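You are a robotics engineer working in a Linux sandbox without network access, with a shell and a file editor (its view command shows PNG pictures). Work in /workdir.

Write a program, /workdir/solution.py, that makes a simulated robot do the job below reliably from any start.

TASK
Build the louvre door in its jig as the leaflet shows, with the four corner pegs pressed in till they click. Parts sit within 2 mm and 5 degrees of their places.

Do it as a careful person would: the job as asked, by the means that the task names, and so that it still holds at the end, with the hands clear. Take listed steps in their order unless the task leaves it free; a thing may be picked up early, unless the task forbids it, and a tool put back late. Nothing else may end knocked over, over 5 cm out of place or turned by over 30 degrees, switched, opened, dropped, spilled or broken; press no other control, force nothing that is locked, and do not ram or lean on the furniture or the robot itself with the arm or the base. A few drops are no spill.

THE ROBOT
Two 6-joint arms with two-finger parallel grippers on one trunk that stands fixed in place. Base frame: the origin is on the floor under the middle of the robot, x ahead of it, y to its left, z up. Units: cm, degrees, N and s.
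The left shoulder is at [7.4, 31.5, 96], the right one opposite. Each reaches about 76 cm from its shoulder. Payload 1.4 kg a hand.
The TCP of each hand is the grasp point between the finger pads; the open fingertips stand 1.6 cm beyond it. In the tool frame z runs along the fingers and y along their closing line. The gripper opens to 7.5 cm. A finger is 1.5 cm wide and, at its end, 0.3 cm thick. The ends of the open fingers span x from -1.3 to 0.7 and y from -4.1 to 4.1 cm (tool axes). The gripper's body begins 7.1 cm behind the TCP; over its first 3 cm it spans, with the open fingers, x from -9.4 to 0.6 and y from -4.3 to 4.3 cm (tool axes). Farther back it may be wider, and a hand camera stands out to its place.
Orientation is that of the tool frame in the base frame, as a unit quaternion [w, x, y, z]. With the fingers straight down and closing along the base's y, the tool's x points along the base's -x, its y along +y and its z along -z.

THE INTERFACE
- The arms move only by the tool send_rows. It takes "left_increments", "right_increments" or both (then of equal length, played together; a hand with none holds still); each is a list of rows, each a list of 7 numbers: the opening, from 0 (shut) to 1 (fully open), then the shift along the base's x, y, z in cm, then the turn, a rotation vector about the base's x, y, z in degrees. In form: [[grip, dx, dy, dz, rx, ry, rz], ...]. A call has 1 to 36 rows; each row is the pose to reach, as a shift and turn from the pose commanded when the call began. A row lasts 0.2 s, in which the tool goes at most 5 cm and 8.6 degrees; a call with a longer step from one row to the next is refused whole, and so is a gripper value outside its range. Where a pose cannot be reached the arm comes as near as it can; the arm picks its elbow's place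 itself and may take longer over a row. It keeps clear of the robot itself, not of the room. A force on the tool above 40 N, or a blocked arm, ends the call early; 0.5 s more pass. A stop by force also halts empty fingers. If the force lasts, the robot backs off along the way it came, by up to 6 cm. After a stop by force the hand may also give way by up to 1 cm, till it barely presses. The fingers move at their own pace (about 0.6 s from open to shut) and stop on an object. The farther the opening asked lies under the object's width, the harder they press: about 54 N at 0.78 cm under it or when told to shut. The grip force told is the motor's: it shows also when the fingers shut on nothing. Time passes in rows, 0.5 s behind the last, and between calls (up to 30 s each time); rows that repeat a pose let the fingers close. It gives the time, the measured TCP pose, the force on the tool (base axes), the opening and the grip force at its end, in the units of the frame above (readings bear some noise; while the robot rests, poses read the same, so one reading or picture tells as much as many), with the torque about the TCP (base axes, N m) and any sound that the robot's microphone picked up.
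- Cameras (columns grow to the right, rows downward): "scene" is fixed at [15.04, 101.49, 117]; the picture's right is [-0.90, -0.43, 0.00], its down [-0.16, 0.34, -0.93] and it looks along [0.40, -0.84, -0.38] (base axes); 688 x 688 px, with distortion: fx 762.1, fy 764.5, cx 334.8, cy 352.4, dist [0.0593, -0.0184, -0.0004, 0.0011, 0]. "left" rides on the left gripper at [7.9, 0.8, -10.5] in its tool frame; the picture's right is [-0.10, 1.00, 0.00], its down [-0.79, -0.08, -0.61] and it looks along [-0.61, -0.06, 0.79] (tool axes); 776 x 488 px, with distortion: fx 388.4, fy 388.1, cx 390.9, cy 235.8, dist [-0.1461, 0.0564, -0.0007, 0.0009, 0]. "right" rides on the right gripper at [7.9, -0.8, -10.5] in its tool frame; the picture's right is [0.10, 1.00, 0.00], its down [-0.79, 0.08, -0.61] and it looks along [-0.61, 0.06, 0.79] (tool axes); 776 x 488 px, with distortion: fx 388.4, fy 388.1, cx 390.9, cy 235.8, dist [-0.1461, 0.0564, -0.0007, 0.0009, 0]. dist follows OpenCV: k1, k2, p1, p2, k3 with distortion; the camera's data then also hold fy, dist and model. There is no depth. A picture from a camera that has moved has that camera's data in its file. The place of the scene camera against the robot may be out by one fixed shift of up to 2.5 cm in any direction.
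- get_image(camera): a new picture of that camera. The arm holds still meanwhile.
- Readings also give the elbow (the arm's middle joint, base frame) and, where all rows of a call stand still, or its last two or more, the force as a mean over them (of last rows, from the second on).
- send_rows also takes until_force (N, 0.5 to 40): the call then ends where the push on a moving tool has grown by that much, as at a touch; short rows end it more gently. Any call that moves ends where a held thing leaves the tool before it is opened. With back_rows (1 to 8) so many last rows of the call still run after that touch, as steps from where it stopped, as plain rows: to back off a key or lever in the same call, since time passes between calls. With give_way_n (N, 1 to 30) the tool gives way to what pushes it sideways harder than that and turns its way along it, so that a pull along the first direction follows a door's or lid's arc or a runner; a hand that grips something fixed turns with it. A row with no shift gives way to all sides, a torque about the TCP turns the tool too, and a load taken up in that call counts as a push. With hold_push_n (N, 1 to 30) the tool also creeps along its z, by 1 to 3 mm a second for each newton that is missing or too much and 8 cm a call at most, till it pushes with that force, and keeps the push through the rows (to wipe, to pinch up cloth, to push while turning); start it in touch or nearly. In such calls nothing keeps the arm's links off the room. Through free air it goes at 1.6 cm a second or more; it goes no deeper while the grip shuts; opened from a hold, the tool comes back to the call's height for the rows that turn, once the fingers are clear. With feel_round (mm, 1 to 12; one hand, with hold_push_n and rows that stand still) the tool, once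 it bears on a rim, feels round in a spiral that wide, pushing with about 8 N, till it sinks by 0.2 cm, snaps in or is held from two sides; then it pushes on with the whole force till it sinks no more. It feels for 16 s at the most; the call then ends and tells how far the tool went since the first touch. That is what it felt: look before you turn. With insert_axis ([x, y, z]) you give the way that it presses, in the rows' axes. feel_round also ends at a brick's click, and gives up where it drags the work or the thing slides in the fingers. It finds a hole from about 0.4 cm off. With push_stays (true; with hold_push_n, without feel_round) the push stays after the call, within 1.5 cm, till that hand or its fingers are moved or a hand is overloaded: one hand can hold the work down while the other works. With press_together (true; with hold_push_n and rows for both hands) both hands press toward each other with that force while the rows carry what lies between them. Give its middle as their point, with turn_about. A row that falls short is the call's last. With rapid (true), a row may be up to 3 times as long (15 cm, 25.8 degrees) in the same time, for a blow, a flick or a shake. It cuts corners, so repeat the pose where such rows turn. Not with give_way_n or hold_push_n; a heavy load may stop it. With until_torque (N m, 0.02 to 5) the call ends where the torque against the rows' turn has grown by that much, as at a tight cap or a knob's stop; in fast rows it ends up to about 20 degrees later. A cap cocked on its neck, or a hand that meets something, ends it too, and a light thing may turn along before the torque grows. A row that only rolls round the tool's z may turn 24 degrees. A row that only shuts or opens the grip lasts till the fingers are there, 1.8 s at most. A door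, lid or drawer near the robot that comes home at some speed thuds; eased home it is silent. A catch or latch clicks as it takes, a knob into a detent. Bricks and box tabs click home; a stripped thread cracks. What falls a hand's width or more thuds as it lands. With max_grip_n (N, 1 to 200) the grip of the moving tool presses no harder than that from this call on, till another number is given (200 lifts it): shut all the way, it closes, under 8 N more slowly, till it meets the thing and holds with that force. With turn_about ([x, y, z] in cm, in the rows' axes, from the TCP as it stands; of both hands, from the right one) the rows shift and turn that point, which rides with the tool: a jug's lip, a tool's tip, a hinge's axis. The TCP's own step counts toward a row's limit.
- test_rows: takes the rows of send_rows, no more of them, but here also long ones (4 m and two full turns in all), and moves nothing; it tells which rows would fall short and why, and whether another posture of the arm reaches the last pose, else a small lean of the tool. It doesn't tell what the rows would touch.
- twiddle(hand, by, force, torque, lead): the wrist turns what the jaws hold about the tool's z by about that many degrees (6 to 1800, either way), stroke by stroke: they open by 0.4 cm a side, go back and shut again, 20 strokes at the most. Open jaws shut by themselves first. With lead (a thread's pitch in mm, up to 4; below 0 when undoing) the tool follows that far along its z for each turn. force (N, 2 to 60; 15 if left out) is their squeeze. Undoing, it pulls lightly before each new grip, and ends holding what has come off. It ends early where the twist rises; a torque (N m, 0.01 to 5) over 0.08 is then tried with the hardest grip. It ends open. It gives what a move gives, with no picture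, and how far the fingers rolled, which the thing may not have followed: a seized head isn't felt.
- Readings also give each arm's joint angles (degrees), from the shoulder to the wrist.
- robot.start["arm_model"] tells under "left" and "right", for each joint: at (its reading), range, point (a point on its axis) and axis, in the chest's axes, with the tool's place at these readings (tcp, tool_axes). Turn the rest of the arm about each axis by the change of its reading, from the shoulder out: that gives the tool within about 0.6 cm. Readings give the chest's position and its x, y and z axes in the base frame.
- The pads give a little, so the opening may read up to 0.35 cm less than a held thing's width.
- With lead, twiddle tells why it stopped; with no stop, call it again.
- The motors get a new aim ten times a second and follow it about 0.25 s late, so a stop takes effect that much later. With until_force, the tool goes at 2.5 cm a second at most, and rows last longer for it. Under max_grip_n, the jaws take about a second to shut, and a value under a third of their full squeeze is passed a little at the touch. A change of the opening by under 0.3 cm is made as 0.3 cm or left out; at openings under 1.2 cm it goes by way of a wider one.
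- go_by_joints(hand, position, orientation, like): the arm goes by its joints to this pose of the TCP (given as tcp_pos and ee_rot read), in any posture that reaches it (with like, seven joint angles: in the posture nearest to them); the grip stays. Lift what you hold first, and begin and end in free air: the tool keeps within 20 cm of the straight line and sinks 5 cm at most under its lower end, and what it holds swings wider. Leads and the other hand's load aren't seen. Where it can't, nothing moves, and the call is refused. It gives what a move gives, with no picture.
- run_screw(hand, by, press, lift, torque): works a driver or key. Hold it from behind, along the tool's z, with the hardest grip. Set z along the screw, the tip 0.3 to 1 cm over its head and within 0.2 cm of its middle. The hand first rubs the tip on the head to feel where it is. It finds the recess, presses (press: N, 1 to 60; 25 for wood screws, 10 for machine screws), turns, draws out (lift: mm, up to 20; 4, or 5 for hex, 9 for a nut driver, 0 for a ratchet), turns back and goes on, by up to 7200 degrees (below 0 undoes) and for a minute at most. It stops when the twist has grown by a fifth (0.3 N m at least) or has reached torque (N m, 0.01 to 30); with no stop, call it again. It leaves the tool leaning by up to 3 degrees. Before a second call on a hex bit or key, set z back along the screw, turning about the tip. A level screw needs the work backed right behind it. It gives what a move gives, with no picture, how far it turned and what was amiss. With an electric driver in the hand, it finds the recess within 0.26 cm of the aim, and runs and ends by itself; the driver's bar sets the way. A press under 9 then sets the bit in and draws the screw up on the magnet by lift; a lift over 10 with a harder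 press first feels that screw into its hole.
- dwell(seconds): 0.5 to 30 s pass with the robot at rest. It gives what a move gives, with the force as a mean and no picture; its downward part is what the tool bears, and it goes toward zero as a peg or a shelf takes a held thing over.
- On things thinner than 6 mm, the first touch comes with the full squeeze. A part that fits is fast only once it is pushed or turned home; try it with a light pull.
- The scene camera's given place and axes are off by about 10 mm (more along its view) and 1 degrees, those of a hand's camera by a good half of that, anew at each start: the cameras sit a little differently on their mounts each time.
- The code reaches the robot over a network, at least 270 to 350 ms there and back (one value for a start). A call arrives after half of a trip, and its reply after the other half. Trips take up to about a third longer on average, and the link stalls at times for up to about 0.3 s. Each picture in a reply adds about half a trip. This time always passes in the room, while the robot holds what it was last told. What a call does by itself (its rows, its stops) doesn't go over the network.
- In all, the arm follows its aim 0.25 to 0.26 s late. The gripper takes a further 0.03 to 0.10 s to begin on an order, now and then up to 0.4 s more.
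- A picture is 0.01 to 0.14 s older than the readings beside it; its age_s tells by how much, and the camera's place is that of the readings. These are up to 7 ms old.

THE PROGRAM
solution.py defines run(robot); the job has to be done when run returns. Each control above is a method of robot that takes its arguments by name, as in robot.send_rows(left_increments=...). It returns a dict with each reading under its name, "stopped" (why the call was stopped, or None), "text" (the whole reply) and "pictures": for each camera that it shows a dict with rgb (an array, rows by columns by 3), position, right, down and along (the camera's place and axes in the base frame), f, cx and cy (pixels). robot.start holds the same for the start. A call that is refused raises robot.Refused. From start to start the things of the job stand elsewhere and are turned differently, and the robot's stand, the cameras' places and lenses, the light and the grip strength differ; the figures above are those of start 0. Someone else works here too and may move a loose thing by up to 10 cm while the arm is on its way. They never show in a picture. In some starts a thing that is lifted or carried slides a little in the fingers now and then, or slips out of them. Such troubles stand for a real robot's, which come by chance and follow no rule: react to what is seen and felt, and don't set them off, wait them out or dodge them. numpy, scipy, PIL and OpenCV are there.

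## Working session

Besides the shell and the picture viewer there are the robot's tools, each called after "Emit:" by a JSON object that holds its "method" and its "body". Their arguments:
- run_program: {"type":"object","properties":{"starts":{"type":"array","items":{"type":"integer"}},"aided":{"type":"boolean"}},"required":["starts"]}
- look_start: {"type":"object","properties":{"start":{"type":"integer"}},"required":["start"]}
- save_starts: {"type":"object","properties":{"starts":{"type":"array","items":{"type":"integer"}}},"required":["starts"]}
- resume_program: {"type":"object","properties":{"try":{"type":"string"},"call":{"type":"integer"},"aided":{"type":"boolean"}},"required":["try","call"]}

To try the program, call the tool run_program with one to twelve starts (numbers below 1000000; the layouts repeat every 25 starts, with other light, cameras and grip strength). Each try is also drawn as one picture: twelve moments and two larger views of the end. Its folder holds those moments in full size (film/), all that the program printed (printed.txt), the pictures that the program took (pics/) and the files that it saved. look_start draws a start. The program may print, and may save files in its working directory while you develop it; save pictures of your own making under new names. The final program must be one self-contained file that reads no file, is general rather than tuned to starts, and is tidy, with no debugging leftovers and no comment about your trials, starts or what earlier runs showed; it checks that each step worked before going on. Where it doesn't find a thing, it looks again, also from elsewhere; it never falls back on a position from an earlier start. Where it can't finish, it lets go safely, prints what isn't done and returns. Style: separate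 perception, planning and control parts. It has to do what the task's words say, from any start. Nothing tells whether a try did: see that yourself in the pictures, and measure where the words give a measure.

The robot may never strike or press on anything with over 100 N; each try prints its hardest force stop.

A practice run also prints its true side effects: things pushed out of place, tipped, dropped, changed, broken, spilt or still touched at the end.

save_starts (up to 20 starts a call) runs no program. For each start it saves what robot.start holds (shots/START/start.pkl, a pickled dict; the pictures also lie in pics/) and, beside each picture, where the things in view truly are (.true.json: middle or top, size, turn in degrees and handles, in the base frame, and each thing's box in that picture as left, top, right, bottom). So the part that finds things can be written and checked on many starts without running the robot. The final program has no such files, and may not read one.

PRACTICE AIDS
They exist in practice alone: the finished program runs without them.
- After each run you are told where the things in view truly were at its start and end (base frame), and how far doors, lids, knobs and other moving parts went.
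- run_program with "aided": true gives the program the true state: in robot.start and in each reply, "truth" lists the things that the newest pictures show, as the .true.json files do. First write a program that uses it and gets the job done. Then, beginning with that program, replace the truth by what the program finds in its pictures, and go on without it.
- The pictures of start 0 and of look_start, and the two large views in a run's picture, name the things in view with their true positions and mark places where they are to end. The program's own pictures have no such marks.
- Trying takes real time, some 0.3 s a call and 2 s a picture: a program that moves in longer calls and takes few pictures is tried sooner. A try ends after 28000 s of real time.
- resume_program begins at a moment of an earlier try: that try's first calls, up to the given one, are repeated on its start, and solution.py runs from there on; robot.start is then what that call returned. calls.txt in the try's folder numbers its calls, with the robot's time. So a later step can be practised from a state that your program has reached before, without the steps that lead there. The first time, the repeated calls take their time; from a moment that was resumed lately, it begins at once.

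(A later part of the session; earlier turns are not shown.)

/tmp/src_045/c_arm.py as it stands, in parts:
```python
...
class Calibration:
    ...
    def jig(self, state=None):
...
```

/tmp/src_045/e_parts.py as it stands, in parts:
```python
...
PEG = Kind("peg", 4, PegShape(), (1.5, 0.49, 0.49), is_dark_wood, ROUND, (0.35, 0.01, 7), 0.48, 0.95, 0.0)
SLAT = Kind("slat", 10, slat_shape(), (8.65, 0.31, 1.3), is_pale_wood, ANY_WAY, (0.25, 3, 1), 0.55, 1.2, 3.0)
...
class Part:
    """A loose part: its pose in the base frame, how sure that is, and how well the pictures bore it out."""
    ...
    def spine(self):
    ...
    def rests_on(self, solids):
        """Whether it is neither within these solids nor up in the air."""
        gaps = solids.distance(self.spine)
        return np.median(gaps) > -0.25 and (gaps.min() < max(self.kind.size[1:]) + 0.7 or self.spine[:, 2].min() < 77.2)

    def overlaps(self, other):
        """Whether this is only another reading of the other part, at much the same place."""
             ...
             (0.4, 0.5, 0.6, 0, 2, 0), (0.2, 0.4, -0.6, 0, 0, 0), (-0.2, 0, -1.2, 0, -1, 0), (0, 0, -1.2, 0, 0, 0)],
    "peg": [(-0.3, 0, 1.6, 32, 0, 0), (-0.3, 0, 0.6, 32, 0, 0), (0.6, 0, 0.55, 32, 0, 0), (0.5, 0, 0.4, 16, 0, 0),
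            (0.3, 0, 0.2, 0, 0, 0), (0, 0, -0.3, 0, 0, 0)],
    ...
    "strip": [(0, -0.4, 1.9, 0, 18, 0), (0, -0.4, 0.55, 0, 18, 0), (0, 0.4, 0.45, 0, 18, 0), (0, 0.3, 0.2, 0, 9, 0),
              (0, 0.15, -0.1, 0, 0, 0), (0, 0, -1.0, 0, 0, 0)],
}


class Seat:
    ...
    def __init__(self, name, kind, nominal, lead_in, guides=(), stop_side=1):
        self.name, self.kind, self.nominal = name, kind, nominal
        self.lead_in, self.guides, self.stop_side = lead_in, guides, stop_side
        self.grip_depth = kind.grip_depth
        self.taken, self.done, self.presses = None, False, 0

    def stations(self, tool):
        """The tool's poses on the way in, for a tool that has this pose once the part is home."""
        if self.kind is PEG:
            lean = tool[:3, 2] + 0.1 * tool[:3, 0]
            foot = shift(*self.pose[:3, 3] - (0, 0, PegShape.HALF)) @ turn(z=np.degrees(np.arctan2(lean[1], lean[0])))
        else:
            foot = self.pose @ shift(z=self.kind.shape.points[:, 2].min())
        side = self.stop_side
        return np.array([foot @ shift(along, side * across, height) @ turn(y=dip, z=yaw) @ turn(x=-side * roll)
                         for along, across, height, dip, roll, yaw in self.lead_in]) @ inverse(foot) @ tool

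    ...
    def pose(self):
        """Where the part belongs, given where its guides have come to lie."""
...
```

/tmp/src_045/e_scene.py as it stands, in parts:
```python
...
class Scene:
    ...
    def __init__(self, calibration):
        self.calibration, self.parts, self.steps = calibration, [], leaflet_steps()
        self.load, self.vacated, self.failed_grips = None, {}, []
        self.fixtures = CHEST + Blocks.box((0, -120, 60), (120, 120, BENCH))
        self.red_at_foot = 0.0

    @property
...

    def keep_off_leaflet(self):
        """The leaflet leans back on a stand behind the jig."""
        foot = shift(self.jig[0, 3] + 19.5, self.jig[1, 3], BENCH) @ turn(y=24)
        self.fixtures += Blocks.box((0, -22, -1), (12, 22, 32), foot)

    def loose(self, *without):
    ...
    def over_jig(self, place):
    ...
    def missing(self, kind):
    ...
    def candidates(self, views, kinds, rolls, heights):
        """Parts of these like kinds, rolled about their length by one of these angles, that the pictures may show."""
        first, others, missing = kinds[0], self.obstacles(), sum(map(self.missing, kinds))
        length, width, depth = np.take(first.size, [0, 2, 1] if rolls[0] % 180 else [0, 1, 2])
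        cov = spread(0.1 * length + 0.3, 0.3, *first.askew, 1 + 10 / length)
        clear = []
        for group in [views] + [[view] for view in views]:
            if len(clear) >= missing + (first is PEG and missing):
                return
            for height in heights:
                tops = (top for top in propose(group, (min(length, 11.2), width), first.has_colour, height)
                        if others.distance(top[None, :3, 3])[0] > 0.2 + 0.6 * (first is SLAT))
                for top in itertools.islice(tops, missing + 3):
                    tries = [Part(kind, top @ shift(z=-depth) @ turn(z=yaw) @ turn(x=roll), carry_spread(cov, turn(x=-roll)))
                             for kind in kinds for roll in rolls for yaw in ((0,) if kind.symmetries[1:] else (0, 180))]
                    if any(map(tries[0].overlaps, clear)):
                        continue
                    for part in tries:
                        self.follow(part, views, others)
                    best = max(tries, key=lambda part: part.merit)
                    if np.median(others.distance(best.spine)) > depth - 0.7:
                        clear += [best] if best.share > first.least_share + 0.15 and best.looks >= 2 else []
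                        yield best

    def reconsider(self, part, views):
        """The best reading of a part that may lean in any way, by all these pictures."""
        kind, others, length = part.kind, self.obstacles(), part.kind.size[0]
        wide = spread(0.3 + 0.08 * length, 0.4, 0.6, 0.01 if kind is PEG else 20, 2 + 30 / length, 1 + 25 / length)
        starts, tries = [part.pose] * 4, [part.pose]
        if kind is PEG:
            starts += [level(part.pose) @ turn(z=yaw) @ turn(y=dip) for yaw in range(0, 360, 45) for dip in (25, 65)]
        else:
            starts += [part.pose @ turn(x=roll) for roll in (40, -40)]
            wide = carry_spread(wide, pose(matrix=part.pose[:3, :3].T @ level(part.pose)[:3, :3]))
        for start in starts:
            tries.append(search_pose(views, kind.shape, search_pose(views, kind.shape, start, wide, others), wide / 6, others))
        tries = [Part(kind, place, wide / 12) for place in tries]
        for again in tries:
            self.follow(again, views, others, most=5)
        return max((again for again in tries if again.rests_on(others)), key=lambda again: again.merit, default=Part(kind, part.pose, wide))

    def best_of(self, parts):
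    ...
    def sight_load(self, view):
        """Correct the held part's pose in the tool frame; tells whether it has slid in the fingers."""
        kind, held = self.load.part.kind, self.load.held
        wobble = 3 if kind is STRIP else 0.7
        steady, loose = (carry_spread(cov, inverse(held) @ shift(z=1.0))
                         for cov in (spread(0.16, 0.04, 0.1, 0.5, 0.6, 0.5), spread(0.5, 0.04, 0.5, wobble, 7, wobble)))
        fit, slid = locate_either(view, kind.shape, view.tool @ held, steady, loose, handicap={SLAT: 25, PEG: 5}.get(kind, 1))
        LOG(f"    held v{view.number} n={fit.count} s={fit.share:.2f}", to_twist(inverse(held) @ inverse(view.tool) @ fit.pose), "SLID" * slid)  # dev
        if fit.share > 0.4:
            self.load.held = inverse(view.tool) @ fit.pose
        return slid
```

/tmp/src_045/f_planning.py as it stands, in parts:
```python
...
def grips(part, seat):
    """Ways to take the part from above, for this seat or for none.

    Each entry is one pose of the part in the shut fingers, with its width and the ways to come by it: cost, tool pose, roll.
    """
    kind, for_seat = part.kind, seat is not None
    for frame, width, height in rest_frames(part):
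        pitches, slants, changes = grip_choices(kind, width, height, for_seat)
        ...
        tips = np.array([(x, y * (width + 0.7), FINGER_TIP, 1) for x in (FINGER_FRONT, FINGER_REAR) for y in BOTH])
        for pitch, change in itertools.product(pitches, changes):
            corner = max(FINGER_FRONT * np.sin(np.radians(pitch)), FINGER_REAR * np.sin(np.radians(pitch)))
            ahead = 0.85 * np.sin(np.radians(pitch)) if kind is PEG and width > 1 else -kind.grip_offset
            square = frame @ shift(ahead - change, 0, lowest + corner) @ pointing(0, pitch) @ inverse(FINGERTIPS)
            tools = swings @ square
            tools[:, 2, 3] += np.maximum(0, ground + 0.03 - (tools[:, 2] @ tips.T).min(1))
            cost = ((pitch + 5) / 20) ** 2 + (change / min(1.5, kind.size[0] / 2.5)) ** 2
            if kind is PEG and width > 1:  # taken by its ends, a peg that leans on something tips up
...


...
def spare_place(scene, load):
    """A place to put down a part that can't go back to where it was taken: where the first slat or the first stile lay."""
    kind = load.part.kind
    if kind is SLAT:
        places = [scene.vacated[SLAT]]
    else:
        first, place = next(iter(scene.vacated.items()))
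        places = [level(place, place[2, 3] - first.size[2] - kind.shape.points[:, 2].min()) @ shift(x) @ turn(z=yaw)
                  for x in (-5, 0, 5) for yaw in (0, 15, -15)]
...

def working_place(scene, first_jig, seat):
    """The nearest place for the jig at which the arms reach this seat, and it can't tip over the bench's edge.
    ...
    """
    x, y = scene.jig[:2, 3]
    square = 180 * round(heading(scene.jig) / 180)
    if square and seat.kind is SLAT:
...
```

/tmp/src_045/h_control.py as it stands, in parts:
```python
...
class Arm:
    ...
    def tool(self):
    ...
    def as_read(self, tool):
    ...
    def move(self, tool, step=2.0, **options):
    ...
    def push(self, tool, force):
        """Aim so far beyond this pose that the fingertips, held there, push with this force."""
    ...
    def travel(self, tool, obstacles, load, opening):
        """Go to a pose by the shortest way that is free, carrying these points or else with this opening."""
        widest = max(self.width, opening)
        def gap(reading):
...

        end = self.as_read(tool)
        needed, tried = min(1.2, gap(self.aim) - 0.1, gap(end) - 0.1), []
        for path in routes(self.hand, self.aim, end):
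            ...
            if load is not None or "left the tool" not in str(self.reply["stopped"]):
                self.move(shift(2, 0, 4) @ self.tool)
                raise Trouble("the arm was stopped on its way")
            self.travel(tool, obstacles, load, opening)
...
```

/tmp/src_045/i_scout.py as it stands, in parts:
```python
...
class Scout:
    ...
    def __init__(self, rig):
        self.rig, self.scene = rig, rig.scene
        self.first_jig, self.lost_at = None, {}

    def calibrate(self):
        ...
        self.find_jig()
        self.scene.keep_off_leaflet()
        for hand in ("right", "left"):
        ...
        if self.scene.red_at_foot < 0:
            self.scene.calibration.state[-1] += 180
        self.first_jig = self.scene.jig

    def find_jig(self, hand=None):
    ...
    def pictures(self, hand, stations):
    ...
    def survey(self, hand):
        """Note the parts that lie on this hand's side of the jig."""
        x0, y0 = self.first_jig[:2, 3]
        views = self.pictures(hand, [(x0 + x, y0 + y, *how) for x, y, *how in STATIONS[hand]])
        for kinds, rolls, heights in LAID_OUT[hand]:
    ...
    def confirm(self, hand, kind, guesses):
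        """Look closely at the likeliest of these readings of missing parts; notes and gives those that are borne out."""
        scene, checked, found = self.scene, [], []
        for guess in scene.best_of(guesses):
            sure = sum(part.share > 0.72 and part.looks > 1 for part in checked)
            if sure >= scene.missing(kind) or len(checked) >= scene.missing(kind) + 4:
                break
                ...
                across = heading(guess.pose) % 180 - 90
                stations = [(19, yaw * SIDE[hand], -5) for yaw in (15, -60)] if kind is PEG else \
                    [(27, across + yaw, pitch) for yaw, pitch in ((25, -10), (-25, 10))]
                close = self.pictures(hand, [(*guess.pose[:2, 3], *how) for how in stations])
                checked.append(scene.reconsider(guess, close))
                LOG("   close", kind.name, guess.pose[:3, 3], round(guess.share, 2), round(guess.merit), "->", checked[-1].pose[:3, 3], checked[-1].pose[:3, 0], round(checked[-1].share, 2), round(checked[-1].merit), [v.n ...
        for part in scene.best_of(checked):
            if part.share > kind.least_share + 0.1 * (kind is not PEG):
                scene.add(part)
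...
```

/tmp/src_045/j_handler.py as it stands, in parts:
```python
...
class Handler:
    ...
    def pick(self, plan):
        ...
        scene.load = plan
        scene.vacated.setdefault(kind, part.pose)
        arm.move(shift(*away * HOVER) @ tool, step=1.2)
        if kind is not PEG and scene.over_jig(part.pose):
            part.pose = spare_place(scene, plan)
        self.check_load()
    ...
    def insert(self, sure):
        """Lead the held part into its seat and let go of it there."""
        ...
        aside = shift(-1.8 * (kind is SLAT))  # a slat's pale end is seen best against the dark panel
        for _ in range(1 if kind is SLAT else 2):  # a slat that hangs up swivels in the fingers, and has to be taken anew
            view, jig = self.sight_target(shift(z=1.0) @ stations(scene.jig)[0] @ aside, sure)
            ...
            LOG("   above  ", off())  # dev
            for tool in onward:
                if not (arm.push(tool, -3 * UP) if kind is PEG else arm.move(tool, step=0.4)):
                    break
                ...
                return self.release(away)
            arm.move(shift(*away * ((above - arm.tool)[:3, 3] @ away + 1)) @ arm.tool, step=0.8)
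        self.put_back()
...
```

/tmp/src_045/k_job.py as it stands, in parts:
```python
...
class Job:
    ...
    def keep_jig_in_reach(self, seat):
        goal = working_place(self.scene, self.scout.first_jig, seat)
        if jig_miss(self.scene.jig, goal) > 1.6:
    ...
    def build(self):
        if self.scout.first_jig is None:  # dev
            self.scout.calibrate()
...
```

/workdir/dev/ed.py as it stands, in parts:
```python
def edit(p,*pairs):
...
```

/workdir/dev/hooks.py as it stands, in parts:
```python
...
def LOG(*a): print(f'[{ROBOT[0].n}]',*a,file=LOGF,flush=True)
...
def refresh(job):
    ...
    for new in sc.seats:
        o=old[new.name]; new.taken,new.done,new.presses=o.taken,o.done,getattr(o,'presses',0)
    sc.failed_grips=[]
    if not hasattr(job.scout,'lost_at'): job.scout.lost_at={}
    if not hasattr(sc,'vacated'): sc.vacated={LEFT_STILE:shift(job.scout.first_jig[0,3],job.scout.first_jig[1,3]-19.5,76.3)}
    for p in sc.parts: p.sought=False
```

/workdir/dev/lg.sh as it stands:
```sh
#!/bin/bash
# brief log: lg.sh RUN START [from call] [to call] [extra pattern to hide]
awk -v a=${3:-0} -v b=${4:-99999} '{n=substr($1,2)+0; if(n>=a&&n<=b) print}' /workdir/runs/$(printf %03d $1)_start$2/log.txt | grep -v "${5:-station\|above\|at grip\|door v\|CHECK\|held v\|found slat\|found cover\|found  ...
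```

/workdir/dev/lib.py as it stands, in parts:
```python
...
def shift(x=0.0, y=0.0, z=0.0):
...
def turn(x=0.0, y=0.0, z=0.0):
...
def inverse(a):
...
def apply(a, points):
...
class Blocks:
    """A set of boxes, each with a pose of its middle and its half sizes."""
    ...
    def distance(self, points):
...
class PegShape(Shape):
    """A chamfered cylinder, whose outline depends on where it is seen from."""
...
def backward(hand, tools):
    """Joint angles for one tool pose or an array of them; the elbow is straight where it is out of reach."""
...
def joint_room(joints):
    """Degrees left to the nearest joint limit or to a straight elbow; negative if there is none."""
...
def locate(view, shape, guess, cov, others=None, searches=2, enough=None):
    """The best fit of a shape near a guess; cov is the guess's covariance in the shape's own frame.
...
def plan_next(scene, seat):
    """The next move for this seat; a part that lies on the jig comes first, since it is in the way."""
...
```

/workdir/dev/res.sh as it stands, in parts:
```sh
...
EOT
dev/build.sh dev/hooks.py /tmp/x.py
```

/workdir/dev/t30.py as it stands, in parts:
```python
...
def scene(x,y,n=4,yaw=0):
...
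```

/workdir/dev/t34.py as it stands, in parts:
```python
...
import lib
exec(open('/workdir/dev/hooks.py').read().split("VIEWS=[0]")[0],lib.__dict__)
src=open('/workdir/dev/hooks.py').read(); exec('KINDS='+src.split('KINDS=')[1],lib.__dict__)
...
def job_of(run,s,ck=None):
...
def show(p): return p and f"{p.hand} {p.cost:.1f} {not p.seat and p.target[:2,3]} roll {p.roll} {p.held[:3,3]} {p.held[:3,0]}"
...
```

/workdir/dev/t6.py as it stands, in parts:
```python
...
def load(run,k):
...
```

```bash
cd /workdir; cat > dev/pg.py <<'EOF'
import sys,glob,re,numpy as np
from scipy.spatial.transform import Rotation as R
np.set_printoptions(precision=2,suppress=True,linewidth=200)
for run in sys.argv[1:]:
  for f in sorted(glob.glob(f'/workdir/runs/{run}_start*/log.txt')):
    rows=[];hand=''
    for l in open(f):
        if '==' in l and 'peg' in l: hand=l.split()[5]+(' direct' if 'to seat' in l and float(re.findall(r'cost ([\d.]+)',l)[0])>11 else '')
        if 'above  ' in l: rows=[]
        if 'above  ' in l or 'station' in l:
            rows.append(np.array([float(x) for x in l.split('[')[2].split(']')[0].split()]))
        if 'DEPTH' in l and 'peg' in l:
            r=rows[0][3:]; al=np.array([0,-r[2],r[1]]); al/=np.linalg.norm(al); ac=np.cross([1,0,0],al)
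            out=[]
            for v in rows:
                foot=v[:3]+R.from_rotvec(np.radians(v[3:])).apply([1.5,0,0])-[1.5,0,0]
                out.append('%5.2f %5.2f %4.2f'%(foot@al,foot@ac,-foot[0]))
            w=l.split(); print(f.split('/')[-2][9:],w[2][0]+w[3][0],hand[0]+'d'*('direct' in hand),'|'.join(out[1:]),w[-1])
EOF
python3 dev/pg.py 045 042 | cut -c1-130
```

```text
152 fl l -0.67 -0.14 0.66|-0.02 -0.14 0.40| 0.02 -0.12 0.29|-0.08 -0.15 -0.15|-0.20 -0.11 -0.17 0.01
152 fr l -0.29 -0.16 0.69| 0.02 -0.17 0.55|-0.29 -0.60 0.32|-0.32 -0.57 -0.50|-0.51 -0.52 -0.55 -0.25
152 nl l -0.36  0.10 0.94| 0.23  0.17 0.58| 0.23 -0.02 0.42| 0.15 -0.10 0.21| 0.05 -0.21 0.02 0.43
166 fl l -0.50 -0.13 0.85| 0.02 -0.22 0.59| 0.05 -0.20 0.51|-0.02 -0.13 -0.22|-0.12 -0.10 -0.28 -0.11
166 fr l -0.53 -0.16 0.67|-0.01 -0.21 0.41| 0.03 -0.18 0.23| 0.02 -0.12 -0.08|-0.06 -0.07 -0.12 0.02
166 nl l -0.47  0.10 0.63| 0.02  0.04 0.51|-0.04  0.11 0.22|-0.09  0.13 -0.39|-0.18  0.11 -0.49 -0.29
166 nr r -0.53 -0.22 0.77| 0.15 -0.16 0.48| 0.11 -0.13 0.24|-0.00 -0.22 -0.51|-0.06 -0.15 -0.60 -0.31
167 fl l -0.48 -0.31 0.79|-0.07 -0.26 0.56|-0.03 -0.28 0.44|-0.15 -0.27 -0.50|-0.10 -0.25 -0.56 -0.28
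167 fr l -0.37 -0.19 0.39|-0.13 -0.29 0.41|-0.06 -0.24 0.27| 0.05 -0.29 -0.17|-0.17 -0.14 -0.11 -0.02
167 nl l -0.58  0.09 0.80|-0.01  0.07 0.46| 0.08  0.11 0.34|-0.01  0.11 -0.21|-0.05  0.11 -0.44 -0.21
167 nr r -0.55 -0.22 0.85| 0.13 -0.14 0.41| 0.08 -0.07 0.32|-0.04 -0.14 -0.45|-0.09 -0.15 -0.68 -0.26
168 fl l -0.39 -0.31 0.82| 0.04 -0.27 0.70| 0.08 -0.04 0.43|-0.03 -0.09 -0.45|-0.06 -0.08 -0.50 -0.3
168 fr rd -0.42  0.03 1.15| 0.35  0.19 0.86| 0.22  0.08 0.75| 0.04  0.13 -0.34|-0.05  0.09 -0.41 -0.3
168 nl rd -0.74 -0.25 0.73|-0.44 -0.21 0.78|-0.43 -0.21 0.78|-0.42 -0.12 0.79|-0.41 -0.10 0.74 0.76
168 nl rd -0.57 -0.22 0.79|-0.32 -0.25 0.75|-0.36 -0.21 0.81|-0.13 -0.07 0.77|-0.19 -0.05 0.74 0.76
168 nl rd -0.46 -0.29 0.85|-0.25 -0.27 0.91|-0.26 -0.23 0.90|-0.21 -0.12 0.94|-0.24 -0.11 0.83 0.95
168 nl rd -0.55 -0.24 0.87|-0.39 -0.24 0.89|-0.41 -0.21 0.95|-0.41 -0.11 0.99|-0.44 -0.14 0.85 0.94
168 nl rd -0.56 -0.16 0.94|-0.29 -0.15 1.00|-0.31 -0.13 0.99|-0.16 -0.04 1.00|-0.21 -0.02 0.93 0.96
168 nl rd -0.55 -0.24 0.96|-0.35 -0.26 0.96|-0.35 -0.24 0.97|-0.42 -0.20 0.96|-0.45 -0.18 0.91 1.0
168 nl rd -0.50 -0.18 0.90| 0.35 -0.19 0.40| 0.29 -0.06 0.43| 0.14 -0.05 0.10| 0.07 -0.05 -0.05 0.05
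168 nr rd -0.54 -0.20 0.92| 0.11 -0.02 0.47| 0.13  0.01 0.41|-0.06 -0.07 -0.42|-0.11 -0.05 -0.57 -0.26
182 fl l -0.49 -0.04 0.64|-0.04 -0.01 0.42|-0.05 -0.02 0.33|-0.16  0.00 -0.44|-0.18  0.01 -0.46 -0.28
182 fr l -0.45 -0.23 0.85| 0.12  0.01 0.64| 0.13  0.07 0.36|-0.15  0.06 -0.43|-0.10  0.10 -0.40 -0.29
182 nl l -0.37  0.30 0.83| 0.29  0.23 0.32| 0.45  0.18 0.32| 0.41  0.26 0.21| 0.32  0.25 -0.01 0.1
139 fl l -0.39 -0.00 0.85| 0.29  0.04 0.45| 0.12 -0.02 0.32| 0.12  0.01 -0.20| 0.08  0.02 -0.27 -0.1
139 fr r -0.40 -0.02 0.86| 0.04 -0.11 0.50| 0.06 -0.04 0.42|-0.03 -0.03 -0.30|-0.10 -0.03 -0.40 -0.26
139 nl l -0.61  0.25 0.96| 0.22  0.01 0.54| 0.19 -0.05 0.42| 0.13 -0.00 -0.06| 0.08 -0.03 -0.20 -0.21
139 nr r -0.65 -0.13 0.81| 0.05 -0.01 0.43|-0.04  0.06 0.28|-0.04 -0.13 -0.47|-0.15 -0.06 -0.78 -0.28
140 fl l -0.36 -0.10 0.98| 0.23 -0.00 0.68| 0.13 -0.01 0.51| 0.00 -0.02 -0.23| 0.01 -0.06 -0.31 -0.28
140 fr r -0.55 -0.03 0.90|-0.03 -0.19 0.66|-0.17 -0.12 0.42|-0.18 -0.12 -0.38|-0.31 -0.05 -0.37 -0.15
140 nl l -0.40  0.27 0.99| 0.30  0.07 0.50| 0.38  0.11 0.45| 0.22  0.18 0.06| 0.16  0.08 -0.11 -0.1
140 nr rd -0.12  0.01 1.11| 0.51 -0.02 0.77| 0.60 -0.01 0.70| 0.56 -0.05 0.71| 0.61 -0.05 0.58 0.85
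140 nr rd -0.38 -0.11 0.92| 0.01 -0.14 0.67| 0.26 -0.12 0.69| 0.33 -0.08 0.88| 0.29 -0.12 0.75 0.98
140 nr r -0.45 -0.07 0.90| 0.05 -0.06 0.63| 0.08 -0.09 0.48|-0.00 -0.09 -0.07|-0.02 -0.07 -0.10 -0.2
153 fl l -0.46  0.12 0.82| 0.00  0.23 0.65|-0.06  0.19 0.47|-0.08  0.22 -0.13|-0.14  0.13 -0.16 -0.15
153 fr l -0.44 -0.00 0.74|-0.05 -0.01 0.52|-0.11 -0.01 0.36|-0.12 -0.02 -0.31|-0.17  0.03 -0.30 -0.24
153 nl l -0.49  0.22 0.69| 0.02  0.21 0.32| 0.20  0.23 0.24| 0.16  0.39 -0.31| 0.11  0.36 -0.42 -0.27
153 nr l -0.39  0.09 0.75| 0.06  0.17 0.50| 0.14  0.15 0.40| 0.16  0.15 0.02| 0.11  0.10 -0.04 -0.03
157 fl l -0.37 -0.19 0.96| 0.19 -0.21 0.60| 0.26 -0.19 0.57| 0.10 -0.19 0.12| 0.03 -0.15 0.12 0.28
157 fr l -0.59 -0.12 0.59| 0.06 -0.29 0.29|-0.11 -0.23 0.17|-0.07 -0.22 -0.40|-0.08 -0.22 -0.39 -0.13
157 nl l -0.42  0.06 0.46|-0.11  0.06 0.38| 0.16  0.12 0.22| 0.26  0.12 0.10| 0.22  0.12 -0.06 0.14
158 fl l -0.68  0.06 1.00|-0.05 -0.01 0.91| 0.11  0.15 0.47|-0.03  0.13 -0.28|-0.10  0.09 -0.24 -0.2
158 fr l -0.54 -0.04 0.98| 0.12 -0.03 0.61|-0.04  0.02 0.49|-0.13  0.05 -0.46|-0.18  0.03 -0.59 -0.24
158 nl l -0.32  0.02 0.90| 0.28  0.20 0.45| 0.30  0.16 0.40| 0.27  0.29 0.01| 0.25  0.29 -0.13 -0.01
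158 nr r -0.68 -0.08 0.88| 0.08 -0.18 0.47| 0.09 -0.13 0.43|-0.13 -0.21 -0.52|-0.18 -0.16 -0.55 -0.34
```

```bash
cd /workdir; cat > /tmp/e.py <<'EOF'
import sys; sys.path.insert(0,'/workdir/dev')
from ed import *
edit('src/h_control.py',
("""        end = self.as_read(tool)
        needed, tried""","""        ends = [self.as_read(shift(z=-drop) @ tool) for drop in (0, 0.8, 1.6, 2.4)]
        end = next((end for end in ends if joint_room(backward(self.hand, end)) > 0.5 and (end is ends[0] or gap(end) > 0.3)), ends[0])
        needed, tried"""),
("""                self.move(shift(2, 0, 4) @ self.tool)
""","""                way = (30, 25 * SIDE[self.hand], 105) - self.tool[:3, 3]
                self.move(shift(*4 * way / np.linalg.norm(way)) @ self.tool)
"""),
('''"""Go to a pose by the shortest way that is free, carrying these points or else with this opening."""''',
 '''"""Go by the shortest free way to a pose (a little lower, if need be), carrying these points or else with this opening."""'''),
)
edit('src/e_parts.py',
("""        gaps = solids.distance(self.spine)
        return np.median(gaps) > -0.25 and (gaps.min() < max(self.kind.size[1:]) + 0.7 or self.spine[:, 2].min() < 77.2)
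""","""        gaps = solids.distance(self.spine)
        outside = np.median(gaps) > -0.25 and gaps.min() > -0.15 - 0.08 * self.kind.size[0]
        return outside and (gaps.min() < max(self.kind.size[1:]) + 0.7 or self.spine[:, 2].min() < 77.2)
"""),
("""    "peg": [(-0.3, 0, 1.6, 32, 0, 0), (-0.3, 0, 0.6, 32, 0, 0),""","""    "peg": [(-0.38, 0, 1.5, 32, 0, 0), (-0.38, 0, 0.5, 32, 0, 0),"""),
("self.taken, self.done, self.presses = None, False, 0","self.taken, self.done, self.presses, self.misses = None, False, 0, 0"),
("""        side = self.stop_side
        return""","""        side = self.stop_side
        return"""),
("""            foot = shift(*self.pose[:3, 3] - (0, 0, PegShape.HALF)) @ turn(z=np.degrees(np.arctan2(lean[1], lean[0])))
""","""            foot = shift(*self.pose[:3, 3] - (0, 0, PegShape.HALF)) @ turn(z=np.degrees(np.arctan2(lean[1], lean[0])))
            foot = foot @ shift(*PEG_AIMS[self.misses % len(PEG_AIMS)])
"""),
("""(0, 0.15, -0.1, 0, 0, 0), (0, 0, -1.0, 0, 0, 0)],
}
""","""(0, 0.15, -0.1, 0, 0, 0), (0, 0, -1.0, 0, 0, 0)],
}
PEG_AIMS = ((0, 0), (0.15, 0.3), (0.15, -0.3), (-0.3, 0), (0, 0), (0.4, 0))  # after each miss, a peg is aimed a little aside
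"""),
)
edit('src/j_handler.py',
("""            for tool in onward:
                if not (arm.push(tool, -3 * UP) if kind is PEG else arm.move(tool, step=0.4)):""",
"""            for count, tool in enumerate(onward):
                if not (arm.push(tool, -3 * UP) if kind is PEG and count else arm.move(tool, step=0.4)):"""),
("for _ in range(1 if kind is SLAT else 2):","for _ in range({SLAT: 1, PEG: 3}.get(kind, 2)):"),
("""            arm.move(shift(*away * ((above - arm.tool)""","""            seat.misses += 1
            arm.move(shift(*away * ((above - arm.tool)"""),
("""        scene.vacated.setdefault(kind, part.pose)
""","""        scene.vacated.setdefault(kind, []).append(part.pose)
"""),
("""        if kind is not PEG and scene.over_jig(part.pose):
""","""        if kind is SLAT and plan.width < 1 or kind is not PEG and scene.over_jig(part.pose):
"""),
)
edit('src/f_planning.py',
('''    """A place to put down a part that can't go back to where it was taken: where the first slat or the first stile lay."""''',
 '''    """A handy place to put a part down: the first slot of the rack that is free, or where the first stile lay."""'''),
("""        places = [scene.vacated[SLAT]]
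    else:
        first, place = next(iter(scene.vacated.items()))
""","""        places = [place for place in scene.vacated[SLAT] if scene.loose().distance(place[None, :3, 3])[0] > 0.8][:1]
    else:
        first, (place, *_) = next(iter(scene.vacated.items()))
"""),
("""        for pitch, change in itertools.product(pitches, changes):
""","""        lifts = (0, 0.2, 0.4) if kind is PEG and not for_seat and 0.15 < abs(part.pose[2, 0]) <= 0.7 else (0,)
        for pitch, change, lift in itertools.product(pitches, changes, lifts):
"""),
("square = frame @ shift(ahead - change, 0, lowest + corner) @","square = frame @ shift(ahead - change, 0, lowest + corner + lift) @"),
("cost = ((pitch + 5) / 20) ** 2 + (change / min(1.5, kind.size[0] / 2.5)) ** 2","cost = ((pitch + 5) / 20) ** 2 + (change / min(1.5, kind.size[0] / 2.5)) ** 2 + 12 * lift"),
)
edit('src/e_scene.py',
("""        return max((again for again in tries if again.rests_on(others)), key=lambda again: again.merit, default=Part(kind, part.pose, wide))
""","""        return max((again for again in tries if again.rests_on(others)), default=Part(kind, part.pose, wide),
                   key=lambda again: again.merit - 40 * max(0, 0.3 - others.distance(again.spine).min()))
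"""),
("""        LOG(f"    held v{view""","""        if fit.share < 0.4:
            swivelled = (view.tool @ shift(z=1) @ turn(y=angle) @ shift(z=-1) @ held for angle in (15, -15, 30, -30, 45, -45))
            fits = [locate(view, kind.shape, guess, loose) for guess in swivelled]
            LOG("      swivelled", [(fit.count, round(fit.share, 2)) for fit in fits])  # dev
            fit, slid = max((fit for fit in fits if fit.share > 0.55 and fit.count > 12), key=lambda fit: fit.merit, default=fit), True
        LOG(f"    held v{view"""),
)
edit('src/i_scout.py',
("""            sure = sum(part.share > 0.72 and part.looks > 1 for part in checked)
            if sure >= scene.missing(kind) or""","""            if len(sure) >= scene.missing(kind) or"""),
("scene, checked, found = self.scene, [], []","scene, checked, sure, found = self.scene, [], [], []"),
("stations = [(19, yaw * SIDE[hand], -5) for yaw in (15, -60)] if kind is PEG","stations = [(19, yaw * SIDE[hand], pitch) for yaw, pitch in ((15, -5), (-70, 15))] if kind is PEG"),
("""                checked.append(scene.reconsider(guess, close))
""","""                checked.append(part := scene.reconsider(guess, close))
                if part.share > 0.72 and part.looks > 1 and not any(map(part.overlaps, sure + scene.parts)):
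                    sure.append(part)
"""),
("if part.share > kind.least_share + 0.1 * (kind is not PEG):","if part.share > kind.least_share + 0.1:"),
)
edit('dev/hooks.py',
("    for p in sc.parts: p.sought=False","    for p in sc.parts: p.sought=False\n    sc.vacated={k:(v if isinstance(v,list) else [v]) for k,v in sc.vacated.items()}"))
EOF
python3 /tmp/e.py; cat dev/chk.py | head -20; python3 - <<'EOF'
import json,glob
for s in (0,1,2,4,5,6,8,13,14,18,24):
    fs=glob.glob(f'/workdir/shots/{s}/pics/*scene*.true.json')
    if not fs: continue
    d=json.load(open(fs[0]))
    d=d if isinstance(d,list) else d.get('things',d)
    if s==0: print([t.get('name') for t in d])
EOF
```

```text
import ast,builtins,sys,symtable,re
src=open('/workdir/solution.py').read(); t=symtable.symtable(src,'s','exec')
top={s.get_name() for s in t.get_symbols() if s.is_assigned() or s.is_imported() or s.is_namespace()}|set(dir(builtins))
def walk(t):
    for s in t.get_symbols():
        if s.is_global() and s.is_referenced() and s.get_name() not in top: print('undefined',s.get_name(),'in',t.get_name())
    for c in t.get_children(): walk(c)
walk(t)
tree=ast.parse(src); defs={n.name for n in ast.walk(tree) if isinstance(n,(ast.FunctionDef,ast.ClassDef))}
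if len(sys.argv)>1:
    for d in sorted(defs|{n for n in top if n.isupper()}):
        if len(re.findall(r'\b'+d+r'\b',src))==1 and not d.startswith('__'): print('unused',d)
['louvre jig', 'left slotted stile', 'lapped rail', 'cover strip', 'right slotted stile', 'lapped rail', 'cover strip', 'louvre slat', 'louvre slat', 'louvre slat', 'louvre slat', 'louvre slat', 'louvre slat', 'louvre slat', 'louvre slat', 'louvre slat']
```

View /workdir/runs/045_start182/film.png

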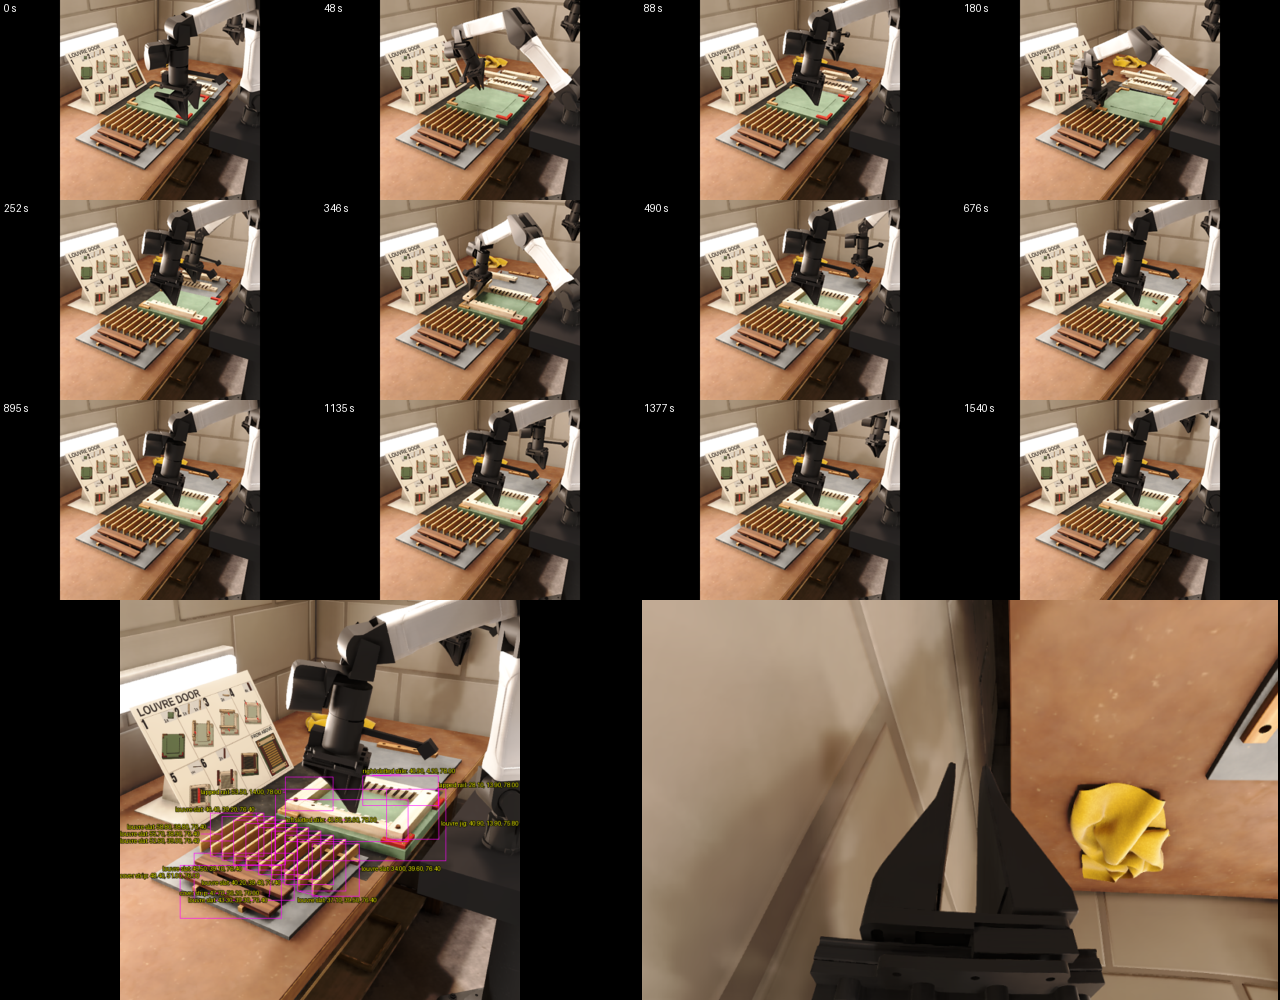

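```bash
cd /workdir; grep -n "STOP" runs/045_start182/log.txt | cut -c1-200 | head; tail -12 runs/045_start182/calls.txt | cut -c1-250; cd dev; python3 - <<'EOF'
import pickle,glob,numpy as np
np.set_printoptions(precision=1,suppress=True,linewidth=200)
for f in sorted(glob.glob('/workdir/runs/045_start182/v*.pkl'))[-14:]:
    d=pickle.load(open(f,'rb')); print(f[-8:],d['call'],d['hand'],d['tool'][:3,3],(d['tool']@d['mount'])[:3,3])
EOF
```

```text
338:[673]    STOP 673 stopped in row 2 (right hand): the arm was blocked (forearm on something outside); the commanded pose is now the measured one
339:[674]    STOP 674 stopped in row 4 (right hand): the arm was blocked; the commanded pose is now the measured one
340:[675]    STOP 675 stopped in row 3 (right hand): the arm was blocked (forearm on something outside); the commanded pose is now the measured one
341:[676]    STOP 676 stopped in row 3 (right hand): the arm was blocked (forearm on something outside); the commanded pose is now the measured one
342:[677]    STOP 677 stopped in row 2 (right hand): the arm was blocked (forearm on something outside); the commanded pose is now the measured one
343:[678]    STOP 678 stopped in row 10 (right hand): the arm was blocked; the commanded pose is now the measured one
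347:[682]    STOP 682 stopped in row 7 (right hand): the arm was blocked (forearm on something outside); the commanded pose is now the measured one
348:[683]    STOP 683 stopped in row 3 (right hand): the arm was blocked; the commanded pose is now the measured one
351:[696]    STOP 696 stopped in row 13 (right hand): the arm was blocked; the commanded pose is now the measured one
352:[697]    STOP 697 stopped in row 3 (right hand): the arm was blocked; the commanded pose is now the measured one
700 1518.7 s send_rows
701 1519.1 s get_image
702 1520.5 s send_rows
703 1520.9 s get_image
704 1524.6 s send_rows
705 1526.0 s send_rows
706 1528.0 s send_rows
707 1529.6 s send_rows
708 1535.6 s send_rows
709 1537.1 s send_rows
710 1538.7 s send_rows
711 1539.9 s send_rows
v198.pkl 663 right [ 28.4 -40.   82.9] [ 20.8 -39.1  94.9]
v199.pkl 665 right [ 27.8 -38.4  83.1] [ 25.  -45.5  95.1]
v200.pkl 667 right [ 28.5 -46.2  83.1] [ 20.9 -45.4  95.1]
v201.pkl 669 right [ 28.  -44.6  83.1] [ 25.1 -51.8  95.1]
v202.pkl 672 right [ 27.2 -49.9  82.3] [ 25.9 -42.3  94.3]
v203.pkl 685 right [ 22.2 -52.5  90.6] [ 16.7 -63.   98.5]
v204.pkl 687 right [ 24.7 -55.2  87.9] [ 15.5 -62.   96.4]
v205.pkl 689 right [ 27.4 -48.6  83. ] [ 19.7 -47.8  94.9]
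v206.pkl 691 right [ 26.1 -47.2  83. ] [ 23.3 -54.4  94.9]
v207.pkl 693 right [ 27.5 -45.3  83.1] [ 19.8 -44.4  95. ]
v208.pkl 695 right [ 25.8 -43.7  83. ] [ 23.  -51.   94.9]
v209.pkl 699 right [ 25.2 -55.7  82.9] [ 22.3 -63.   94.8]
v210.pkl 701 right [ 59.1 -55.8  84.5] [ 46.2 -53.4  89.9]
v211.pkl 703 right [ 59.1 -55.8  84.5] [ 46.2 -53.4  89.9]
```

```bash
cd /workdir; cat > /tmp/e.py <<'EOF'
import sys; sys.path.insert(0,'/workdir/dev')
from ed import *
edit('src/e_scene.py',
("""    def keep_off_leaflet(self):
        \"\"\"The leaflet leans back on a stand behind the jig.\"\"\"
        foot = shift(self.jig[0, 3] + 19.5, self.jig[1, 3], BENCH) @ turn(y=24)
        self.fixtures += Blocks.box((0, -22, -1), (12, 22, 32), foot)
""","""    def mark_out(self):
        \"\"\"The work is laid out round the jig; the leaflet leans back on a stand behind it, and a wall may be at the bench's end.\"\"\"
        self.first_jig = self.jig
        middle = shift(*self.jig[:2, 3], BENCH)
        self.fixtures += Blocks.box((0, -22, -1), (12, 22, 32), middle @ shift(19.5) @ turn(y=24))
        self.fixtures += Blocks.box((-80, -90, 0), (80, -76, 80), middle)

    def in_work_area(self, place):
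        return (np.abs(place - self.first_jig)[:2, 3] < (30, 62)).all()
"""),
("""        self.red_at_foot = 0.0
""","""        self.first_jig, self.red_at_foot = None, 0.0
"""),
("if others.distance(top[None, :3, 3])[0] > 0.2 + 0.6 * (first is SLAT))","if self.in_work_area(top) and others.distance(top[None, :3, 3])[0] > 0.2 + 0.6 * (first is SLAT))"),
)
edit('src/i_scout.py',
("self.first_jig, self.lost_at = None, {}","self.lost_at = {}"),
("self.scene.keep_off_leaflet()","self.scene.mark_out()"),
("        self.first_jig = self.scene.jig\n",""),
("""        x0, y0 = self.first_jig[:2, 3]
        views = self.pictures(hand, [(x0""","""        x0, y0 = self.scene.first_jig[:2, 3]
        views = self.pictures(hand, [(x0"""),
("""        x0, y0 = self.first_jig[:2, 3]
        views = self.pictures("right",""","""        x0, y0 = self.scene.first_jig[:2, 3]
        views = self.pictures("right","""),
)
edit('src/k_job.py',("working_place(self.scene, self.scout.first_jig, seat)","working_place(self.scene, seat)"),
("if self.scout.first_jig is None:  # dev","if self.scene.first_jig is None:  # dev"))
edit('src/f_planning.py',("def working_place(scene, first_jig, seat):","def working_place(scene, seat):"),
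("    x, y = scene.jig[:2, 3]\n    square","    (x, y), first_jig = scene.jig[:2, 3], scene.first_jig\n    square"))
edit('dev/hooks.py',
("    sc.failed_grips=[]\n","    sc.failed_grips=[]\n    if not hasattr(sc,'first_jig'): sc.first_jig=job.scout.first_jig; sc.fixtures+=Blocks.box((-80,-90,0),(80,-76,80),shift(*sc.first_jig[:2,3],BENCH))\n"),
("new.taken,new.done,new.presses=o.taken,o.done,getattr(o,'presses',0)","new.taken,new.done,new.presses=o.taken,o.done,getattr(o,'presses',0)"))
EOF
python3 /tmp/e.py; grep -n "first_jig" src/*.py | cut -c1-150; sed -n 60,143p src/c_arm.py
```

```text
src/e_scene.py:20:        self.first_jig, self.red_at_foot = None, 0.0
src/e_scene.py:41:        self.first_jig = self.jig
src/e_scene.py:47:        return (np.abs(place - self.first_jig)[:2, 3] < (30, 62)).all()
src/f_planning.py:373:    (x, y), first_jig = scene.jig[:2, 3], scene.first_jig
src/f_planning.py:376:        return shift(40.5, first_jig[1, 3] + 0.5, JIG_FLOOR) @ turn(z=square + 24)
src/f_planning.py:379:        nearest = max([nearest, first_jig[0, 3] - 9] + [tray.pose[0, 3] - 9 for tray in scene.known(TRAY)])
src/i_scout.py:113:        x0, y0 = self.scene.first_jig[:2, 3]
src/i_scout.py:120:        x0, y0 = self.scene.first_jig[:2, 3]
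src/k_job.py:112:        if self.scene.first_jig is None:  # dev

def joint_room(joints):
    """Degrees left to the nearest joint limit or to a straight elbow; negative if there is none."""
    room = np.minimum(joints - JOINT_LOW, JOINT_HIGH - joints).min(-1)
    return np.minimum(room, (joints[..., 2] - ELBOW_BEND - 10) / 2)


class Calibration:
    """Maps joint readings to true tool poses: joint offsets, sag and the arm's foot, learnt from sightings of the jig."""

    ARM_SIGMAS = [1.5, 1.5, 1.5, 2.5, 2.5, 3.5] + [0.7, 0.7, 1.5, 1.0] + [0.5, 0.4, 0.3, 0.6, 0.6, 0.3]
    SIZE = len(ARM_SIGMAS)

    def __init__(self):
        self.state = np.zeros(2 * self.SIZE + 3)
        self.cov = np.diag(np.square(self.ARM_SIGMAS * 2 + [1.0] * 3))
        self.forget_jig(np.eye(4))

    def forget_jig(self, guess):
        self.state[-3:] = guess[0, 3], guess[1, 3], heading(guess)
        self.hold_jig()
        self.loosen_jig(5, 10)

    def hold_jig(self):
        self.cov[-3:], self.cov[:, -3:] = 0, 0

    def loosen_jig(self, distance, angle):
        self.cov[-3:, -3:] += np.diag(np.square([distance, distance, angle]))

    def jig(self, state=None):
        x, y, yaw = (self.state if state is None else state)[-3:]
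        return pose((x, y, JIG_FLOOR), rot(z=yaw))

    def tool(self, hand, joints, state=None):
        own = (self.state if state is None else state)[self.SIZE * HANDS.index(hand):][:self.SIZE]
        points, axes = arm_points(hand, joints)
        weight = points[3] + 5 * axes[:, 2]
        hinge = np.cross([0, 0, 1], points[0] - arm_base(hand)) / SHOULDER_OFFSET
        hinges = np.array([hinge, hinge, hinge, -SIDE[hand] * np.cross(hinge, points[3] - points[2]) / WRIST_LINK])
        levers = np.einsum("ij,ij->i", np.cross(weight - points, [0, 0, -1]), hinges)
        sag = np.r_[0, own[6:10] * (levers - [35, 25, 0, 0]) / [20, 20, 12, 12], 0]
        foot = pose(arm_base(hand))
        return foot @ from_twist(own[10:]) @ inverse(foot) @ forward(hand, joints + own[:6] + sag)

    def truly(self, hand, reading):
        """The true pose of the tool for a pose that is read."""
        joints = backward(hand, reading)
        return self.tool(hand, joints) @ inverse(forward(hand, joints)) @ reading

    def as_read(self, hand, tool):
        """The pose that is read when the tool truly has this one."""
        reading = tool
        for _ in range(4):
            reading = tool @ inverse(self.truly(hand, reading)) @ reading
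        return reading

    def room(self, hand, tools):
        """About how far the joints stay from their limits at these true poses."""
        joints = backward(hand, tools)
        return np.minimum(joint_room(joints), joint_room(joints - self.state[self.SIZE * HANDS.index(hand):][:6]))

    def slopes(self, function):
        here = inverse(function(self.state))
        return np.stack([to_twist(here @ function(self.state + step)) / 0.01
                         for step in np.eye(len(self.state)) * 0.01], 1)

    def tool_spread(self, hand, joints):
        """How far the tool may be from where it is thought to be, relative to the jig."""
        slopes = self.slopes(lambda state: inverse(self.jig(state)) @ self.tool(hand, joints, state))
        return slopes @ self.cov @ slopes.T

    def learn(self, hand, joints, tool_in_jig, cov):
        """Take in one measured pose of the tool relative to the jig."""
        def predicted(state):
            return inverse(self.jig(state)) @ self.tool(hand, joints, state)

        before = self.state.copy()
        for _ in range(2):
            slopes = self.slopes(predicted)
            miss = to_twist(inverse(predicted(self.state)) @ tool_in_jig) + slopes @ (self.state - before)
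            gain = self.cov @ slopes.T @ np.linalg.inv(slopes @ self.cov @ slopes.T + cov)
            self.state = before + gain @ miss
        self.cov = self.cov - gain @ slopes @ self.cov
        self.cov = (self.cov + self.cov.T) / 2
```

```bash
cd /workdir; cat > /tmp/e.py <<'EOF'
import sys; sys.path.insert(0,'/workdir/dev')
from ed import *
edit('src/i_scout.py',("""            self.scene.calibration.state[-1] += 180
""","""            self.scene.calibration.state[-1] += 180
        self.scene.first_jig = self.scene.jig
"""))
EOF
python3 /tmp/e.py; dev/build.sh dev/hooks.py dev/x8.py; python3 dev/chk.py; cat dev/t34.py | head -40; dev/lg.sh 45 182 473 530 | head -20
```

```text
from tools import *
import lib
exec(open('/workdir/dev/hooks.py').read().split("VIEWS=[0]")[0],lib.__dict__)
src=open('/workdir/dev/hooks.py').read(); exec('KINDS='+src.split('KINDS=')[1],lib.__dict__)
class R: pass
def job_of(run,s,ck=None):
    d=f'/workdir/runs/{run:03d}_start{s}'
    if ck is None: ck=max(int(p.split('ck')[-1][:-4]) for p in glob.glob(d+'/ck*.pkl'))
    return lib.restore(R(),f'{d}/ck{ck}.pkl')
def show(p): return p and f"{p.hand} {p.cost:.1f} {not p.seat and p.target[:2,3]} roll {p.roll} {p.held[:3,3]} {p.held[:3,0]}"
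if __name__=='__main__':
  for s in (45,46,38):
    j=job_of(22,s); sc=j.scene
    for seat in sc.seats[:4]:
        if seat.taken is not None: seat.note(seat.taken)
    print(s,'jig',sc.jig[:3,3],heading(sc.jig))
    for seat in sc.steps[2]: seat.taken=None
    for p in sc.known(PEG):
        print('  peg',p.pose[:3,3],p.pose[:3,0],round(p.share,2))
        for seat in sc.steps[2]:
            print('     ',seat.name,show(plan_to_seat(sc,p,seat)),'|',show(plan_to_rest(sc,p,seat)))
[473] in seat [(24, 0.69)]
[473] RESULT near left peg v107 (24, 0.69, ([ 1.61, 0. , -0.07, 0.09, -1.49, 0.2 ]), (-0.24))
[498] close peg [ 30.78 -24.77 74.95] 0.51 12 -> [ 30.52 -24.67 75.01] [ 0.91 -0.17 0.38] 0.66 30 [118, 119]
[502] close peg [ 30.46 -22.59 74.7 ] 0.48 7 -> [ 30.97 -24.56 74.16] [-0.55 0.23 -0.8 ] 0.62 25 [120, 121]
[502] found peg [ 30.52 -24.67 75.01] yaw -10 tilt 23 share 0.66
[502] TROUBLE there is no peg in reach
[526] close peg [ 30.68 -24.75 74.92] 0.57 25 -> [ 30.5 -24.71 74.98] [-0.87 0.12 -0.48] 0.75 42 [132, 133]
[526] found peg [ 30.5 -24.71 74.98] yaw 172 tilt 29 share 0.75
[526] TROUBLE there is no peg in reach
```

```bash
cd /workdir/dev; cat > /tmp/t.py <<'EOF'
import sys; sys.path.insert(0,'/workdir/dev')
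from t34 import *
import time
j=job_of(45,182,473); lib.refresh(j); sc=j.scene
sc.parts=[p for p in sc.parts if p.kind is not lib.PEG]
seat=[s for s in sc.steps[2] if not s.done][0]; print(seat.name)
for c,ax in (((30.52,-24.67,75.01),(0.91,-0.17,0.38)),((30.5,-24.71,74.98),(-0.87,0.12,-0.48))):
    ax=np.array(ax)/np.linalg.norm(ax); y=np.cross((0,0,1),ax); y/=np.linalg.norm(y)
    p=lib.Part(lib.PEG,pose(c,np.c_[ax,y,np.cross(ax,y)]),np.eye(6)*0.01)
    sc.parts.append(p); t=time.time(); pl=lib.plan_next(sc,seat); print(show(pl),pl and (p.pose@inverse(pl.held))[:3],pl and pl.width,time.time()-t); sc.parts.remove(p)
EOF
python3 /tmp/t.py
```

```text
near right peg
right 10.2 [-6.  -3.5] roll 0 [-0.01  0.    1.66] [-0.98  0.   -0.17] [[ -0.96   0.18   0.21  30.16]
 [  0.18   0.98  -0.04 -24.6 ]
 [ -0.21  -0.    -0.98  76.63]] 0.98 12.294950485229492
right 10.5 [-6.  -3.5] roll 0 [0.02 0.   1.53] [ 0.97 -0.    0.26] [[ -0.96   0.14   0.23  30.16]
 [  0.13   0.99  -0.03 -24.66]
 [ -0.24   0.    -0.97  76.47]] 0.98 11.9696626663208
```

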